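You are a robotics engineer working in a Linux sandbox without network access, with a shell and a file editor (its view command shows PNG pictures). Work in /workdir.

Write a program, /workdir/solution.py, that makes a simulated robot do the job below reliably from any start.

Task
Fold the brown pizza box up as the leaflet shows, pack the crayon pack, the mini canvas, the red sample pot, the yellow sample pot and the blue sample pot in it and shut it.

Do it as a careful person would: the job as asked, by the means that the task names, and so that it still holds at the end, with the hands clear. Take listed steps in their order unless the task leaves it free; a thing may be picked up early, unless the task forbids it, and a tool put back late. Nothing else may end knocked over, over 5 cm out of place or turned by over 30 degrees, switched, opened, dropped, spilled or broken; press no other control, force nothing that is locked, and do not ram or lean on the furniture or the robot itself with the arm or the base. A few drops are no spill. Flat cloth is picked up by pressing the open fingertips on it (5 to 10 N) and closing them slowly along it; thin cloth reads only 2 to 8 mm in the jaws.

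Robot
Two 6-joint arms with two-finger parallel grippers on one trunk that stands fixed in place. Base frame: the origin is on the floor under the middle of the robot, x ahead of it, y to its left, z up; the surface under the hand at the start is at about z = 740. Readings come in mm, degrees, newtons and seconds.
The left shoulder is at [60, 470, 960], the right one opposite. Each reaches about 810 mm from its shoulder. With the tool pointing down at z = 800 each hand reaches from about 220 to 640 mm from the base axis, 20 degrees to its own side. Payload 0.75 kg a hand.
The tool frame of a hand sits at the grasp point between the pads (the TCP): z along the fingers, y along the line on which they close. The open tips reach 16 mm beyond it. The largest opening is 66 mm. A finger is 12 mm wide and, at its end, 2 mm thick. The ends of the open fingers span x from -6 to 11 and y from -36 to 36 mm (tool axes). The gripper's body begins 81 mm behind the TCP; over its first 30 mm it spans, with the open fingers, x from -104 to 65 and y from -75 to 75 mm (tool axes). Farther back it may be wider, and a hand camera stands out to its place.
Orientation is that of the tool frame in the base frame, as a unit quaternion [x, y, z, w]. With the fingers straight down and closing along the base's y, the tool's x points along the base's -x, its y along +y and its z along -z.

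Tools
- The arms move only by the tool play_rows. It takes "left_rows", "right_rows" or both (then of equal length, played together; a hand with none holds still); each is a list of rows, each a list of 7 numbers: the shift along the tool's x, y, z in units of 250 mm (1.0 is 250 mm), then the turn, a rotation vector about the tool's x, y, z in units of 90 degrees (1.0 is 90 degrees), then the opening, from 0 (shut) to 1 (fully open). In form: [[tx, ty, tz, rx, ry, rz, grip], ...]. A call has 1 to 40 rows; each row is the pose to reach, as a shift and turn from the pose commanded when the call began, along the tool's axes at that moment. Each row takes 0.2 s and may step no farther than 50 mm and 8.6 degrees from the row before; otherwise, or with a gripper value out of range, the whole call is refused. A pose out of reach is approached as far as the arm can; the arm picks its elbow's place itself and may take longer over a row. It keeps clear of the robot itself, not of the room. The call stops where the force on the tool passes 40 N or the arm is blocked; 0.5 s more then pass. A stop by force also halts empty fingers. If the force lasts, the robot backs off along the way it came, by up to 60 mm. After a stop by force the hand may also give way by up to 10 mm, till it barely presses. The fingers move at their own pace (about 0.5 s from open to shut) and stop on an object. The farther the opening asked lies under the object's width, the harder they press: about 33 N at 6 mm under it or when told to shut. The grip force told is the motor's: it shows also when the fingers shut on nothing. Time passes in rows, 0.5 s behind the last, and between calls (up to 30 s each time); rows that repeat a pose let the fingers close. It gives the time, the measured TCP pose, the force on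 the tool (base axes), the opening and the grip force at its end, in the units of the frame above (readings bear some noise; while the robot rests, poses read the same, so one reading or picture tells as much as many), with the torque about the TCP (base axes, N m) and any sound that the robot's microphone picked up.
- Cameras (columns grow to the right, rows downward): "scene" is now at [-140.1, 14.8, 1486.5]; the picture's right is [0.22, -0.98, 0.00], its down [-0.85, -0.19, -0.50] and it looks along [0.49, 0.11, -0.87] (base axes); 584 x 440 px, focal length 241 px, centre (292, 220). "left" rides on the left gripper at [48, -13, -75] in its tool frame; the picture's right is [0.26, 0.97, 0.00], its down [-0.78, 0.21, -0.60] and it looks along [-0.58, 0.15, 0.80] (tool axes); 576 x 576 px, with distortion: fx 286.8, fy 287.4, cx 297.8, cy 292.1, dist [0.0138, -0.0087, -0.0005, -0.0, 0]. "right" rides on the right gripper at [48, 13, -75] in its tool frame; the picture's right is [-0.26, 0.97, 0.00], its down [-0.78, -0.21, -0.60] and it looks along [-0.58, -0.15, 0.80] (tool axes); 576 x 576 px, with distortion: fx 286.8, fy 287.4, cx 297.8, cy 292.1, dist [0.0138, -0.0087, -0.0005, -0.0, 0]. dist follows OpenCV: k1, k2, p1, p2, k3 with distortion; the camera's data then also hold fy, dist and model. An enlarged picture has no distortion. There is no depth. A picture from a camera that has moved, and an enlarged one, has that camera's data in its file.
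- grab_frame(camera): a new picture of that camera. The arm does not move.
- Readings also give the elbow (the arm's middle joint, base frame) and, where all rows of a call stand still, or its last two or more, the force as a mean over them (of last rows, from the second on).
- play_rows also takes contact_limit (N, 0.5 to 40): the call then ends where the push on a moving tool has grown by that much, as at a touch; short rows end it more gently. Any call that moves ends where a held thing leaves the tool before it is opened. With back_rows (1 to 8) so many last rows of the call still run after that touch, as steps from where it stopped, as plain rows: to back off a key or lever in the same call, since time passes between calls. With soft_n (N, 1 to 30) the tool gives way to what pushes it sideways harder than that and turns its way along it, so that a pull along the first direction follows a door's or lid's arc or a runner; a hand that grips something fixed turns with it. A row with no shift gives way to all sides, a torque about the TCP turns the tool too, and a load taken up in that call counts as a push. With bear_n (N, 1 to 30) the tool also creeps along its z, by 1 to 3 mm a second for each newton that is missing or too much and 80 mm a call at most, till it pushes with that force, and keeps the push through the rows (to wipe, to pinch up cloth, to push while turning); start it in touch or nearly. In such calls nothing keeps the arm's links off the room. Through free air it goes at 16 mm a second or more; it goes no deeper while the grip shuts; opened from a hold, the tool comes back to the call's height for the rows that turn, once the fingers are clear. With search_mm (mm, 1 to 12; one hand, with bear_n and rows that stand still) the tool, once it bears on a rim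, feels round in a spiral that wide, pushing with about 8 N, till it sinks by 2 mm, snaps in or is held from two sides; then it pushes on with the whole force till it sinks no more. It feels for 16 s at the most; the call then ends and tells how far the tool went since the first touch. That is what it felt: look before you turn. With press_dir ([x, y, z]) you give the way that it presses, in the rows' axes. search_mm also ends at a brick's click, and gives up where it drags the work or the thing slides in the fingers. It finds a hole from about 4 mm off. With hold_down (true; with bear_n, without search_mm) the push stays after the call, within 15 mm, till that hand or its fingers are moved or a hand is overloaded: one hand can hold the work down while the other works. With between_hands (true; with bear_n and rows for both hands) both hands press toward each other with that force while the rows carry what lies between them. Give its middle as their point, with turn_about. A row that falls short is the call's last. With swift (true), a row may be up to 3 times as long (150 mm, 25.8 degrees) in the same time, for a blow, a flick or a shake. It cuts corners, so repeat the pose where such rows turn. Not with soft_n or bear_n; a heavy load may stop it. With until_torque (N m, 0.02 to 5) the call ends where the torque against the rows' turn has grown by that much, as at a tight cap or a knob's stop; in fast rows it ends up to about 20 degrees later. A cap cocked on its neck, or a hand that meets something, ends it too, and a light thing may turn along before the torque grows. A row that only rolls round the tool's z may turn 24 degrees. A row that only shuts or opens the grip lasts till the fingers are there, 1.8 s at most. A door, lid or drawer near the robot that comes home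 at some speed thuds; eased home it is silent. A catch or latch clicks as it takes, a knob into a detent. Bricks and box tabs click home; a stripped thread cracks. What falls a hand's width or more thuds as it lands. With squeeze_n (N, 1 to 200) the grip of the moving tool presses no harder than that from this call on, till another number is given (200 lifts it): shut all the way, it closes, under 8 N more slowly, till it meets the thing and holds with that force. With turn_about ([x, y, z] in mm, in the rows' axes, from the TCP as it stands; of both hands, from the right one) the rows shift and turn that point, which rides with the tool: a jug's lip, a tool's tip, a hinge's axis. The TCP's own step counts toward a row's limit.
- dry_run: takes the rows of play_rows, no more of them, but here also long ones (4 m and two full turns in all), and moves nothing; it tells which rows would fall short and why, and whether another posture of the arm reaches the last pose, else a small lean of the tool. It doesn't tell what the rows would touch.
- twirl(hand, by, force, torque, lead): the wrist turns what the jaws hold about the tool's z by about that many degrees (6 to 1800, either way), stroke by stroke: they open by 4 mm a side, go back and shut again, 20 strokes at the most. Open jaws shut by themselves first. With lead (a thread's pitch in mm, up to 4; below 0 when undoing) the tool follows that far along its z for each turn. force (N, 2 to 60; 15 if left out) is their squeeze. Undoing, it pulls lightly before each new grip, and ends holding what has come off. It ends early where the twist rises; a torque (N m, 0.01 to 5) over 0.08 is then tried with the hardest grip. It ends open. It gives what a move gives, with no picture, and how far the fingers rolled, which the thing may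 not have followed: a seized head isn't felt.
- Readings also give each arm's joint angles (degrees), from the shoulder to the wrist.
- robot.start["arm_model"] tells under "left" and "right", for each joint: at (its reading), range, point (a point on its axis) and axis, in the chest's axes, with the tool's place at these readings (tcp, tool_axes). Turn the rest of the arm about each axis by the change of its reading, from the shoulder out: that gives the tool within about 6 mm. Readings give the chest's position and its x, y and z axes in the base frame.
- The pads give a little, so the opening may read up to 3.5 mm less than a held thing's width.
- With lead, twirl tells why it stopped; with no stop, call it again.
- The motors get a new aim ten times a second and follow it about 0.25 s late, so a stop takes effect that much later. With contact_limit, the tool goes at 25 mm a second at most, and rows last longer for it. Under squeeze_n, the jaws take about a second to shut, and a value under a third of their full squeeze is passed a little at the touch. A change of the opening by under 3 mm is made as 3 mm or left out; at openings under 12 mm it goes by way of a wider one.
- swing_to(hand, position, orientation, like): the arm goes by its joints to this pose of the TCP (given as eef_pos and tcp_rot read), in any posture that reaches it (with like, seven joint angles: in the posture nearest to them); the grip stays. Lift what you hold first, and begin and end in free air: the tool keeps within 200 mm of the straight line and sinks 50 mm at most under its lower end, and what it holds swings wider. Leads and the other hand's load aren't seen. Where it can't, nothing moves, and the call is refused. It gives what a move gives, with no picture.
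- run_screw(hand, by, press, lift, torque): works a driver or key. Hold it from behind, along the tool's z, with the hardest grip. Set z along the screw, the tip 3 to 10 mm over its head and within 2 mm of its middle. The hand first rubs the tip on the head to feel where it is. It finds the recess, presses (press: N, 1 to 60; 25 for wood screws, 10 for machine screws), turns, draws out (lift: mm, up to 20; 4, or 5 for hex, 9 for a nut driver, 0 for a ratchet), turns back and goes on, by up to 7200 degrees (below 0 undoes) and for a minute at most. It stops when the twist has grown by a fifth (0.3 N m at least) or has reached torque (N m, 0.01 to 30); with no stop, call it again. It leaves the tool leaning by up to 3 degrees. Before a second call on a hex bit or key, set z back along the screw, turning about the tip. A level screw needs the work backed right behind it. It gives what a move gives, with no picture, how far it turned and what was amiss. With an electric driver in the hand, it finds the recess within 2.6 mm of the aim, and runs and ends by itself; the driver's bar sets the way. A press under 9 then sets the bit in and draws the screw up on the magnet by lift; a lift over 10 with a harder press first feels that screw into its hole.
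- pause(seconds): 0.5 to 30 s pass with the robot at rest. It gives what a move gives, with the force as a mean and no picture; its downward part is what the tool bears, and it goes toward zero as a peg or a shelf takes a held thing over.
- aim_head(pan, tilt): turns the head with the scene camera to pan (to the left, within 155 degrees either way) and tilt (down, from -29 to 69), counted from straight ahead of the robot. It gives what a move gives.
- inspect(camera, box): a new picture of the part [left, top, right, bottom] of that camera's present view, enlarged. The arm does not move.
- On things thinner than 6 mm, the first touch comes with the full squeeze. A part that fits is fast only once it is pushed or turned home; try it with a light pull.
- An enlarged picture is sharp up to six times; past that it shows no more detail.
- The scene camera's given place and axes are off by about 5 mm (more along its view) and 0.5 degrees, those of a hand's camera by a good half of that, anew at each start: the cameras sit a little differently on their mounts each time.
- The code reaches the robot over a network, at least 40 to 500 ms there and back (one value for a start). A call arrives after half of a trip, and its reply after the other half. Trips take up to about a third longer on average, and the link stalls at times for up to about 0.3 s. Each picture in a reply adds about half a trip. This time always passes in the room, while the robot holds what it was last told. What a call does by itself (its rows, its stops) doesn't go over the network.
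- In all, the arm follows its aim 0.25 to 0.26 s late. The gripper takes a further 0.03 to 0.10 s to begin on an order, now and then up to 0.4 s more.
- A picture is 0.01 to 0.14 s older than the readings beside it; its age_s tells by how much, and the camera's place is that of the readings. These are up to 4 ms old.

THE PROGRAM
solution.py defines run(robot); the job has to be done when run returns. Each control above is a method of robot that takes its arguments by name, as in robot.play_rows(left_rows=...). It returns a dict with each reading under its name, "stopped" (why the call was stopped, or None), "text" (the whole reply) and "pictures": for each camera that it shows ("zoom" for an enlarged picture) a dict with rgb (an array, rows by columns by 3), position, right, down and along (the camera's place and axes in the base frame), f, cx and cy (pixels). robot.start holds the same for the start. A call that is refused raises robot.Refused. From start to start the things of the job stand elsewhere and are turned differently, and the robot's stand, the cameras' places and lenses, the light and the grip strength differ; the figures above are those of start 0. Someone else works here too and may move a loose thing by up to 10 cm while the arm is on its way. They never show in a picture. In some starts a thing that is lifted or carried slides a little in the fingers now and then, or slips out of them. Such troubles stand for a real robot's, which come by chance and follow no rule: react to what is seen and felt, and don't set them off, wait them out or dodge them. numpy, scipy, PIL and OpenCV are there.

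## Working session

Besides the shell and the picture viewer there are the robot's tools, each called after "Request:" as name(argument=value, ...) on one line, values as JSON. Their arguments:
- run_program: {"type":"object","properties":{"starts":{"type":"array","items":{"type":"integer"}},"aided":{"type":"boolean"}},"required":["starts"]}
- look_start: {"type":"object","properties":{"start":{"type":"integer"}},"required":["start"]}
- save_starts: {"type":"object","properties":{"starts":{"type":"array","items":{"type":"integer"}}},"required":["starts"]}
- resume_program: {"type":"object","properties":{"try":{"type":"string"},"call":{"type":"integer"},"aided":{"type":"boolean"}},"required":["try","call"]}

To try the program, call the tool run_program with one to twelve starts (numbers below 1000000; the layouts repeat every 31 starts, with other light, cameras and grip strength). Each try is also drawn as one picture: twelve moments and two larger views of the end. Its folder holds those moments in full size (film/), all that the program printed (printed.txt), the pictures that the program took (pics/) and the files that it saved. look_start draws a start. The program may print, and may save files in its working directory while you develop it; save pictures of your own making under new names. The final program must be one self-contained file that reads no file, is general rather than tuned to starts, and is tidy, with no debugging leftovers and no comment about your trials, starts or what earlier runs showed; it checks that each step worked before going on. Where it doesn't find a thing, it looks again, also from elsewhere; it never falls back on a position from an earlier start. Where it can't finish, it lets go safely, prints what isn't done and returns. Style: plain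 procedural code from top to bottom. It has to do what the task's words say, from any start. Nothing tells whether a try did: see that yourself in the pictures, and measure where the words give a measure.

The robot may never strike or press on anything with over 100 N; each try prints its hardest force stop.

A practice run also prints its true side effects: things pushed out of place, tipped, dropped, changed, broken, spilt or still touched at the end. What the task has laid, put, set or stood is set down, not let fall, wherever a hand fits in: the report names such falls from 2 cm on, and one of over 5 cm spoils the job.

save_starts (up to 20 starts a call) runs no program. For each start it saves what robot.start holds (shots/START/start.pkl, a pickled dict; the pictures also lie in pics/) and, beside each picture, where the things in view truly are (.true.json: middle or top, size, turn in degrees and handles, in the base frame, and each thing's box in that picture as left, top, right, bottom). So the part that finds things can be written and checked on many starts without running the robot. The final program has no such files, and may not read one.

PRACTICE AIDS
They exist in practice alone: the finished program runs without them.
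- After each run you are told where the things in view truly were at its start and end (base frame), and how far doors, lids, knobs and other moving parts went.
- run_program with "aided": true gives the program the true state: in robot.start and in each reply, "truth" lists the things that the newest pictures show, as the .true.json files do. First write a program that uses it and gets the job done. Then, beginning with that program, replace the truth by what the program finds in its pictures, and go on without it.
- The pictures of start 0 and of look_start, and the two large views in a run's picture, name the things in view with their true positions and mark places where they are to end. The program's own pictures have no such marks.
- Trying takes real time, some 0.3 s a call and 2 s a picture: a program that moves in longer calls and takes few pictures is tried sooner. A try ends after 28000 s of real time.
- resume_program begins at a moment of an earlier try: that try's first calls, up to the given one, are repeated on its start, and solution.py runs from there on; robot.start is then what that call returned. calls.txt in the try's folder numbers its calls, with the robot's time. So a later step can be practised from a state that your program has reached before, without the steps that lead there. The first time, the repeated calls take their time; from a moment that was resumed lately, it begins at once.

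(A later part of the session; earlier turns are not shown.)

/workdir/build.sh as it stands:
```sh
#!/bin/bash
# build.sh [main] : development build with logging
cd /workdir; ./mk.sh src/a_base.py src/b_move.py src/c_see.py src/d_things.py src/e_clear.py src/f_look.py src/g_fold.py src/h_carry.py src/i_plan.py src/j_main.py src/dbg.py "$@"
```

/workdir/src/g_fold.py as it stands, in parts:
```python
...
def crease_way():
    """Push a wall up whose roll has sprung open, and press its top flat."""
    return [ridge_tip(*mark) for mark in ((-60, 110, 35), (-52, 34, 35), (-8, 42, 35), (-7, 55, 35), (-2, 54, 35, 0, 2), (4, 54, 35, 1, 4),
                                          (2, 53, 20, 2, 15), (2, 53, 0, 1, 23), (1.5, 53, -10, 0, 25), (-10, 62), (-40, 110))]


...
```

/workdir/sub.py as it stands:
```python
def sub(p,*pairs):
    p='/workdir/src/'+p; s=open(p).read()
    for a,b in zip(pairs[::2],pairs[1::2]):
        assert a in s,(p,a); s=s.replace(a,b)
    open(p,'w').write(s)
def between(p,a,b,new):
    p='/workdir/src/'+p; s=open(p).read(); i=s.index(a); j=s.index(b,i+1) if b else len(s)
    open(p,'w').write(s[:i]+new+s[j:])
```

```bash
cd /workdir && cat src/i_plan.py
```

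```text
# ---------------------------------------------------------------- where the box should lie for each step

STEPS = ('far side', 'near side', *EARS, 'front', 'roll', 'far wing', 'near wing', 'flap', 'back', 'pack', 'lid')
PLACES = np.arange(280, 501, 5.), np.arange(-80, 201, 5.), np.arange(-16, 17, 4.)
MOVE_COST, COST_PER = 1.5, vec(0.004, 0.004, 0.02)


def box_place():
    return vec(*[S['box'][k] for k in POSE])


def is_at(place):
    return abs((place - box_place()) * [1, 1, 2.5]).max() < 3.5


def ways_of(step):
    """The poses of each hand that bound the reach and the room that a step takes."""
    def pinned(name):
        return {PINS[name][0]: pin_way(name)}
    if step == 'front':
        return dict(left=pin_way('front of the base') + pin_way('base from the back'), right=edge_way(FOLDS[step]) + wall_way())
    if step in FOLDS:
        way = bend_way(FOLDS[step], 0)
        return dict(pinned(FOLDS[step].pin), left=edge_way(FOLDS[step]) + way[:3] + way[-4:])
    if step in EARS:
        return dict(pinned(EAR_PIN[EARS[step][1]]), **{HANDS[EARS[step][1] < 0]: ear_way(step)})
    if step == 'roll':
        return dict(pinned('base from the back'), right=roll_way() + ridge_way())
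    if step == 'back':
        return dict(right=front_grip_way(), left=[wing_grip(0, 50, 80), wing_grip(0, 50), wing_grip(70, 0), behind(-300, 20)])
    if step == 'pack':
        return dict(right=[tip((*SPOTS[name], 70), leaning(V + U * 0.7, 16 * is_round(name)) @ frame(-UP, V), 0, 50) for name in SPOTS])
    return dict(right=backstop_way() + [raised(cage(23, 214, 27), 60)] + tuck_way(), left=[behind(-300, 50), under_lid(86), on_lid(67, 85)])


def card_before(step):
    """The card's panels in the box's frame as they stand when a step begins."""
    done = STEPS[:STEPS.index(step)]
    box = {name: 90. for name in done + ('top', 'inner') * ('roll' in done) if name in PANELS}
    box.update({name: 40. for name in ('front', 'back') if name in done[-2:] and 'roll' not in done[-1:]})
    return [shape - TABLE * UP for shape in card_shapes(dict(box, x=0., y=0., yaw=0.))]


def footprint(shapes):
    """The distance from the shapes, on a grid in the box's frame with 2 mm cells."""
    mask = np.ones((500, 600), np.uint8)
    for shape in shapes:
        cv2.fillConvexPoly(mask, cv2.convexHull(np.round(shape[:, 1::-1] / 2 + 250).astype(np.int32)), 0)
    return 2 * cv2.distanceTransform(mask, cv2.DIST_L2, 5)


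@functools.lru_cache(None)
def demands_of(step):
    """What a step takes, in the box's frame: the places of the wrists, of the hands and of the card, the points
    that need the table under them, and the footprints of the card and of all that comes low over the table."""
    ways, card = ways_of(step), card_before(step)
    wrists = []
    for hand, way in ways.items():
        for p, R, _, *push in way:
            wrist = p - HAND * R[:, 2]
            wrists.append((hand, in_box(wrist), norm(wrist - shoulder(hand)) + reach_left(hand, p, R, -push[0][2] if push else 0)))
    hands = [in_box(hand_points(*point[:3])) for way in ways.values() for point in way]
    low = [points[points[:, 2] < 26] for points in hands if points[:, 2].min() < 26]
    hands = np.concatenate(hands)
    bearing = np.r_[hands[hands[:, 2] < 3], block((-60, 60), (-92 if step in ('roll', 'back', 'lid') else -45, 60), (0,))]
    return dict(wrists=wrists, hands=hands, card=np.concatenate(card), bearing=bearing, sliding=footprint(card), working=footprint(card + low))


def margins(step, places):
    """How much a step has to spare, in reach and in room, with the box at each of these places."""
    need, facing, result = demands_of(step), rz(S['leaflet'][2])[:, 0], np.zeros(len(places))
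    for yaw in np.unique(places[:, 2]):
        Q, at = rz(yaw), places[places[:, 2] == yaw] * [1, 1, 0] + TABLE * UP
        spare = [reach - norm(at + Q @ wrist - shoulder(hand), axis=1) for hand, wrist, reach in need['wrists']]
        solid = np.r_[need['hands'], need['card']] @ Q.T
        solid = solid[solid[:, 2] < LEAFLET['size'][2]]
        spare.append((vec(*S['leaflet'][:2], TABLE) - at) @ facing - (solid @ facing - LEAFLET['lean'] * solid[:, 2]).max() - 5)
        spare.append(at[:, 0] + (need['hands'][need['hands'][:, 2] < DECK[1] - TABLE + 10] @ Q[0]).min() - DECK[0] - S['shy'])
        spare += [at[:, k] + (need['bearing'] @ Q[k]).min() - S['table'][k] - 4 for k in (0, 1)]
        result[places[:, 2] == yaw] = np.min(spare, 0)
    return result


def joints_allow(step):
    return all(joint_room(inverse(hand, p, R)) > 4 for hand, way in ways_of(step).items() for p, R, *_ in way)


def distance_from(distances, places, points):
    """How far each point lies from a footprint, for each of the box's places."""
    x, y = points[:, 0] - places[:, :1], points[:, 1] - places[:, 1:2]
    c, s = cos(places[:, 2:]), sin(places[:, 2:])
    u, v = np.round([c * x + s * y, c * y - s * x]).astype(int) // 2 + 250
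    return distances[np.clip(u, 0, 499), np.clip(v, 0, 599)]


def plan_places(step, shunned=None):
    """The box's place for this step (away from a shunned one) and for each later step, with as few and as short moves as may be."""
    places = np.r_[[box_place()], block(*PLACES)]
    steps, to_go, onward = STEPS[STEPS.index(step):], [], 0.
    loose = np.reshape([S['things'][name] for name in loose_things()], (-1, 3))

    def cost_of_move(start):
        return MOVE_COST + abs(places - start) @ COST_PER
    for later in steps[::-1]:
        spare = margins(later, places)
        cost = np.where(spare < 0, 4 - spare, 0) + 0.005 * np.clip(12 - spare, 0, 12) ** 2 + 0.0005 * (places[:, 2] + 6) ** 2
        cost[0] = (4 - spare[0]) * (spare[0] < 0) + 9 * (not joints_allow(later))
        cost += 0.15 * (distance_from(demands_of(later)['working'], places, loose) < 30).sum(1)
        cost += 0.01 * np.maximum(0, S['table'][1] + 70 - places[:, 1] - demands_of(later)['card'][:, 1].min())
        if later == step and shunned is not None:
            cost += 4 * (abs((places - shunned) * [1, 1, 3]).max(1) < 18)
        to_go.insert(0, cost + onward)
        moved = to_go[0][1:].reshape([len(axis) for axis in PLACES])
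        for axis, rate in zip(PLACES, COST_PER):
            moved = (moved[..., None] + rate * abs(axis[:, None] - axis)[:, None, None]).min(0)
        onward = np.minimum(to_go[0], np.r_[(to_go[0] + cost_of_move(places[0])).min(), MOVE_COST + moved.ravel()])
    chosen, at = [], 0
    for costs in to_go:
        moved = costs + cost_of_move(places[at])
        at = at if costs[at] <= moved.min() else moved.argmin()
        chosen.append(places[at])
    log('plan', step, box_place(), *[(s, p, round(margins(s, p[None])[0])) for s, p, o in zip(steps, chosen, [box_place()] + chosen) if (p != o).any()], 'least', round(min(margins(s, p[None])[0] for s, p in zip(steps, chosen))))
    return list(zip(steps, chosen))


def room_left_by(plan):
    """A function that gives how far points lie from where the box will slide and the fingers will work on it.
    Points for the fingers that are to take a thing count only against the box as it will stand for packing."""
    areas, before = [], box_place()
    for step, place in plan:
        areas.append((demands_of(step)['working'], place[None]))
        if (place != before).any():
            areas.append((demands_of(step)['sliding'], np.linspace(before, place, 12)))
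        before = place

    def room(points, fingers=None):
        result = np.min([distance_from(distances, places, points).min(0) for distances, places in areas], 0)
        if fingers is not None:
            result = np.minimum(result, distance_from(demands_of('pack')['sliding'], before[None], fingers).min() + 6)
        return result
    return room


def in_the_way(room):
    return [name for name in loose_things() if room(outline_of(name, S['things'][name])).min() < 6]


def free_fingers(name, room):
    """Move the neighbour that most hems a thing in."""
    fingers = fingers_at(name, S['things'][name])
    gaps = {other: distance_to(other, S['things'][other], fingers).min() for other in loose_things() if other != name}
    return any(move_aside(other, room) for other in sorted(gaps, key=gaps.get) if gaps[other] < 15)


def give_way(name):
    """Slide the box away from a thing that it hems in."""
    box, shifts = S['box'], block(range(-60, 61, 20), range(-60, 61, 20), (0,))
    for shift in sorted(shifts, key=norm)[1:] if not can_grip(name, S['things'][name]) else ():
        place = box_place() + shift
        S['box'] = dict(box, **dict(zip(POSE, place)))
        card, base = np.concatenate(card_shapes(S['box'])), card_shapes(S['box'], ['base'])[0]
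        helps = (off_leaflet(card).min() > 8 and on_table(base, -20) and base[:, 0].min() > DECK[0] + 10
                 and can_grip(name, S['things'][name], True))
        S['box'] = box
        if helps and not set(in_the_way(lambda points: distance_from(card_footprint(), place[None], points))) - {name}:
            return slide_box(place)
    return False


def card_footprint():
    return footprint([in_box(shape) for shape in card_shapes(S['box'])])


def dislodge(names, *rooms):
    """Move one of these things aside, or else what hems one in: a neighbour or the box."""
    return (any(move_aside(name, room) for room in rooms for name in names)
            or any(free_fingers(name, rooms[-1]) for name in names) or any(give_way(name) for name in names))


def clear_away(plan):
    """Move the things that are in the way of the plan's first step aside, and before the box is first worked on or
    moved, those that will be in the way or hemmed in later. Gives whether the first step has room."""
    now, later = room_left_by(plan[:1]), room_left_by(plan)
    for _ in range(10):
        if not in_the_way(now) or not dislodge(in_the_way(now), later, now):
            break
    if plan[0][0] == STEPS[0] or not is_at(plan[0][1]):
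        for name in THINGS:
            if name in loose_things() and later(outline_of(name, S['things'][name]), fingers_at(name, S['things'][name])).min() <= 6:
                move_aside(name, later)
    return not in_the_way(now)


def carried_to(place, point):
    """Where a pose comes to that goes along with the box to a place."""
    return rz(place[2]) @ in_box(point[0]) + [place[0], place[1], TABLE], rz(place[2] - S['box']['yaw']) @ point[1]


def next_stretch(rest):
    """The box's places along the next part of this much way, kept off the leaflet."""
    path = np.linspace(box_place(), box_place() + rest / max(1, abs(rest / [70, 70, 10]).max()), 10)
    for place in path[1:]:
        place[0] -= max(0, 5 - off_leaflet(np.concatenate(card_shapes(dict(S['box'], **dict(zip(POSE, place)))))).min())
    return path


def box_slid_to(place):
    """Look at the box after it has been slid to about this place, and have what is packed go along."""
    yaw, packed = S['box']['yaw'], {name: in_box(vec(*S['things'][name][:2], TABLE)) for name in THINGS if is_packed(name)}
    S['box'].update(zip(POSE, place))
    observe()
    for name, at in packed.items():
        S['things'][name] = vec(*at_box(at)[:2], S['things'][name][2] + S['box']['yaw'] - yaw)


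def pull(goal):
    """Slide the box to a place by its front wall. Gives False if the right hand does not reach so far."""
    poses = [carried_to(place, point) for place in (box_place(), goal) for point in front_grip_way()[:2]]
    if any(joint_room(inverse('right', *point)) < 4 or reach_left('right', *point) < -2 for point in poses):
        return False
    grip_front()
    for _ in range(5):
        if not is_at(goal):
            path = next_stretch(goal - box_place())
            move('right', *[carried_to(place, aim('right')) + (0, -3 * UP) for place in path[1:]], step=8)
            box_slid_to(path[-1])
    lift_off('right')
    box_slid_to(box_place())
    log('pulled', goal, box_place())
    return True


def drag(goal):
    """Slide the box to a place under the fingertips of both hands, or some of the way under the one that reaches it.
    Gives False if neither does."""
    if angle_of('back') > 9:
        spots = dict(right=[(0, -20), *SPOTS.values()], left=[])
    else:
        spots = dict(right=[(0, -15)] if angle_of('front') > 3 else [(0, -60), (0, -175)], left=[(0, 230), (0, 170), (0, 120)])
        spots['left'] = sorted([spot for spot in spots['left'] if spot[1] - spots['right'][0][1] >= 180],
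                               key=lambda spot: abs(norm(at_box((*spot, 0)) - shoulder('left')) - 520))

    def on_card(spot, place):
        return rz(place[2]) @ vec(*spot, 0) + [place[0], place[1], TABLE]
    holds = {}
    for hand in HANDS:
        park(hand)
    for hand in HANDS[::-1]:
        clearance = clearance_for(hand)
        for spot, tilt in itertools.product(spots[hand], TILTS[:4]):
            fit = [hold_of(yaw, tilt) for yaw in ALL_ROUND if room_at(hand, on_card(spot, goal), hold_of(yaw, tilt), -4, 0, off_fixtures) > 8]
            hold = best_hold(hand, on_card(spot, box_place()), fit, -4, 0, clearance, 10)
            if hold is not None:
                holds[hand] = spot, hold
                travel(hand, *grasp_pose(on_card(spot, box_place()), hold, 65, 0))
                break
    if not holds:
        return False
    check_unmoved()
    start = box_place()  # dev
    play({hand: trace(hand, [grasp_pose(at_box((*spot, 0)), hold, z, 0) + (-f * UP,) for z, f in ((8, 0), (-4, 0), (-4, 6))], 8)
          for hand, (spot, hold) in holds.items()}, squeeze_n=200)
    level = {hand: np.clip(tip_now(hand, 0)[2] - 5, -7, 3) for hand in holds}
    for _ in range(7 if len(holds) > 1 else 1):
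        rest, under = (goal - box_place()) * [1, 1, len(holds) - 1], {hand: tip_now(hand, 0) for hand in holds}
        if is_at(box_place() + rest) or any(norm(under[hand][:2] - holds[hand][0]) > 30 for hand in holds):
            break
        path, tracks = next_stretch(rest), {}
        for hand, (_, hold) in holds.items():
            tips = [on_card(under[hand][:2], place) for place in path]
            tracks[hand] = trace(hand, [grasp_pose(b - 5 * hold[:, 2], hold, level[hand], 0) + (3 * unit(b - a + 1e-6) - 8 * UP,)
                                        for a, b in zip(tips, tips[1:])])
        play(tracks)
        box_slid_to(path[-1])
    play({hand: trace(hand, [raised(pose(hand) + (0,), z) for z in (2, 70)], 12) for hand in holds})
    box_slid_to(box_place())
    log('dragged', {h: holds[h][0] for h in holds}, start, goal, box_place())
    return True


def slide_box(goal):
    return angle_of('back') > 9 and pull(goal) or drag(goal)


def make_room(step, shunned=None):
    """Have the box where the step can be done, with nothing in the way."""
    for _ in range(8):
        refresh_things()
        plan = plan_places(step, shunned)
        goal = plan[0][1]
        if not clear_away(plan):
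            goal = next((place for place in np.linspace(goal, box_place(), 12)[:-2] if not in_the_way(room_left_by([(step, place)]))), None)
            if goal is None:
                raise Hitch('things stay in the way of the box')
        elif is_at(goal):
            return
        if not slide_box(goal):
            if margins(step, box_place()[None])[0] < -5 or in_the_way(room_left_by([(step, box_place())])):
                raise Hitch('neither hand can slide the box')
            return
```

```bash
cd /workdir && python3 - <<'EOF'
exec(open('/workdir/sub.py').read())
sub('g_fold.py', "(2, 53, 0, 1, 23), (1.5, 53, -10, 0, 25), (-10, 62), (-40, 110))]", "(2, 53, 0, 1, 23), (1.5, 53, 0, 0, 25), (-10, 62), (-40, 110))]")
EOF
AGAIN=1 N=3 ./exp.sh 0 0 "S['box'].update(front=50., top=55., inner=40.)"
```

```text
(no output)
```

Request:
resume_program(try="101_start217", call=329, aided=true)

```text
start 217: the program ran to its end; ended at 1066 s after 109 calls; force stops 0; side effects: kit box is still touched; picture: runs/120_start217/film.png
truly, at the start (base frame, mm): brown pizza box middle [403.0, 205.0, 741.0], turned -4.0 degrees; crayon pack middle [420.0, -183.0, 748.0], turned -54.0 degrees; brown pizza box inside top [403.0, 206.0, 742.0], turned -4.0 degrees; mini canvas middle [263.0, -33.0, 748.0], turned -91.0 degrees; red sample pot middle [569.0, -54.0, 749.0], turned 1.0 degrees; yellow sample pot middle [350.0, -59.0, 749.0], turned -64.0 degrees; blue sample pot middle [321.0, -125.0, 749.0], turned -11.0 degrees; brown pizza box left front ear middle [278.0, 92.0, 741.0], turned to -0.0 degrees (shut 90.0, open 0.0); brown pizza box front wall middle [395.0, 85.0, 741.0], turned to -0.0 degrees (shut 90.0, open 0.0); brown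 pizza box wall top middle [393.0, 56.0, 741.0], turned to -0.0 degrees (shut 90.0, open 0.0); brown pizza box inner wall middle [391.0, 28.0, 741.0], turned to -0.0 degrees (shut 90.0, open 0.0); brown pizza box left side middle [286.0, 213.0, 741.0], turned to 0.0 degrees (shut 90.0, open 0.0); brown pizza box right front ear middle [511.0, 76.0, 741.0], turned to -0.0 degrees (shut 90.0, open 0.0); brown pizza box right side middle [520.0, 197.0, 741.0], turned to 0.0 degrees (shut 90.0, open 0.0); brown pizza box left back ear middle [295.0, 333.0, 741.0], turned to 0.0 degrees (shut 90.0, open 0.0); brown pizza box back wall middle [411.0, 325.0, 741.0], turned to -0.0 degrees (shut 90.0, open 0.0)
truly, at the end (base frame, mm): brown pizza box middle [393.0, 97.0, 741.0], turned -9.0 degrees; crayon pack middle [537.0, -117.0, 748.0], turned 91.0 degrees; brown pizza box inside top [393.0, 98.0, 742.0], turned -9.0 degrees; mini canvas middle [283.0, -192.0, 748.0], turned -90.0 degrees; red sample pot middle [569.0, -54.0, 749.0], turned 1.0 degrees; yellow sample pot middle [513.0, -189.0, 749.0], turned -94.0 degrees; blue sample pot middle [369.0, -190.0, 749.0], turned -26.0 degrees; brown pizza box back wall middle [411.0, 216.0, 741.0], turned to 0.2 degrees (shut 90.0, open 0.0); brown pizza box right back ear middle [469.0, 179.0, 767.0], turned to 89.6 degrees (shut 90.0, open 0.0); brown pizza box left back ear middle [344.0, 198.0, 767.0], turned to 89.2 degrees (shut 90.0, open 0.0); brown pizza box wall top middle [379.0, 5.0, 793.0], turned to 89.3 degrees (shut 90.0, open 0.0); brown pizza box right side middle [483.0, 83.0, 767.0], turned to 89.2 degrees (shut 90.0, open 0.0); brown pizza box inner wall middle [380.0, 8.0, 767.0], turned to 90.0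 degrees (shut 90.0, open 0.0); brown pizza box front wall middle [379.0, 3.0, 767.0], turned to 89.5 degrees (shut 90.0, open 0.0); brown pizza box left side middle [302.0, 110.0, 767.0], turned to 89.2 degrees (shut 90.0, open 0.0); brown pizza box left front ear middle [318.0, 15.0, 767.0], turned to 89.6 degrees (shut 90.0, open 0.0)
truly, parts that move: brown pizza box left front ear turns from 90 (shut) to 0 (open) degrees: -0 at the start, -0 to 91 on the way, 89.6 at the end; brown pizza box front wall turns from 90 (shut) to 0 (open) degrees: -0 at the start, -0 to 90.6 on the way, 89.5 at the end; brown pizza box wall top turns from 90 (shut) to 0 (open) degrees: -0 at the start, -0 to 91.2 on the way, 89.3 at the end; brown pizza box inner wall turns from 90 (shut) to 0 (open) degrees: -0 at the start, -0 to 107.9 on the way, 90 at the end; brown pizza box left side turns from 90 (shut) to 0 (open) degrees: 0 at the start, 0 to 90.2 on the way, 89.2 at the end; brown pizza box right front ear turns from 90 (shut) to 0 (open) degrees: -0 at the start, -0 to 91 on the way, 89.6 at the end; brown pizza box right side turns from 90 (shut) to 0 (open) degrees: 0 at the start, 0 to 89.5 on the way, 89.2 at the end; brown pizza box left back ear turns from 90 (shut) to 0 (open) degrees: 0 at the start, 0 to 89.4 on the way, 89.2 at the end
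51/30/53 g65; 51/30/53 g65; 50/30/53 g0; 88/30/53 g0; 84/32/52 g0; 87/37/52 g0; 90/54/52 g0; 90/69/52 g0; 88/91/52 g0; 88/91/48 g0; 58/52/46 g0; 52/49/49 g0; 52/49/49 g66; 52/49/49 g66; 86/49/49 g66; 89/51/52 g36; 90/64/64 g27; 90/72/72 g27; 88/78/80 g27; 89/79/90 g18; 89/74/101 g11; 90/73/107 g6; 90/74/106 g7; 90/73/105 g52; 90/73/105 g52; 90/73/105 g0; 90/73/105 g0; 90/74/105 g0; 90/73/105 g0; -> False [89.6, 89.6]
90/73/105 g0; 90/73/105 g0; 90/73/105 g0; 90/73/105 g0; 91/72/106 g0; 90/72/106 g0; 90/72/105 g0; 90/73/105 g0; 90/73/104 g0; 90/73/104 g0; 90/73/104 g66; 90/73/104 g66; 90/73/104 g66; 88/49/62 g36; 90/55/68 g28; 89/67/81 g27; 88/70/88 g26; 89/75/94 g18; 90/74/102 g10; 90/72/108 g6; 90/73/107 g8; 88/66/89 g52; 52/49/63 g52; -> False [89.5, 88.2]
52/49/63 g0; 85/49/63 g0; 83/49/63 g0; 87/50/63 g0; 90/55/63 g0; 89/71/63 g0; 88/90/58 g0; 88/90/54 g0; 52/51/52 g0; 52/51/52 g0; 52/51/52 g66; 52/51/52 g66; 85/51/52 g66; 88/51/54 g36; 90/56/68 g26; 90/66/80 g26; 88/69/88 g26; 89/74/95 g18; 90/74/101 g11; 90/73/108 g6; 90/81/100 g7; 90/80/99 g53; 90/80/99 g53; 89/89/90 g0; 90/89/90 g0; -> True [89.6, 89.6]
```

```bash
cd /workdir && ./build.sh
```

```text
(no output)
```

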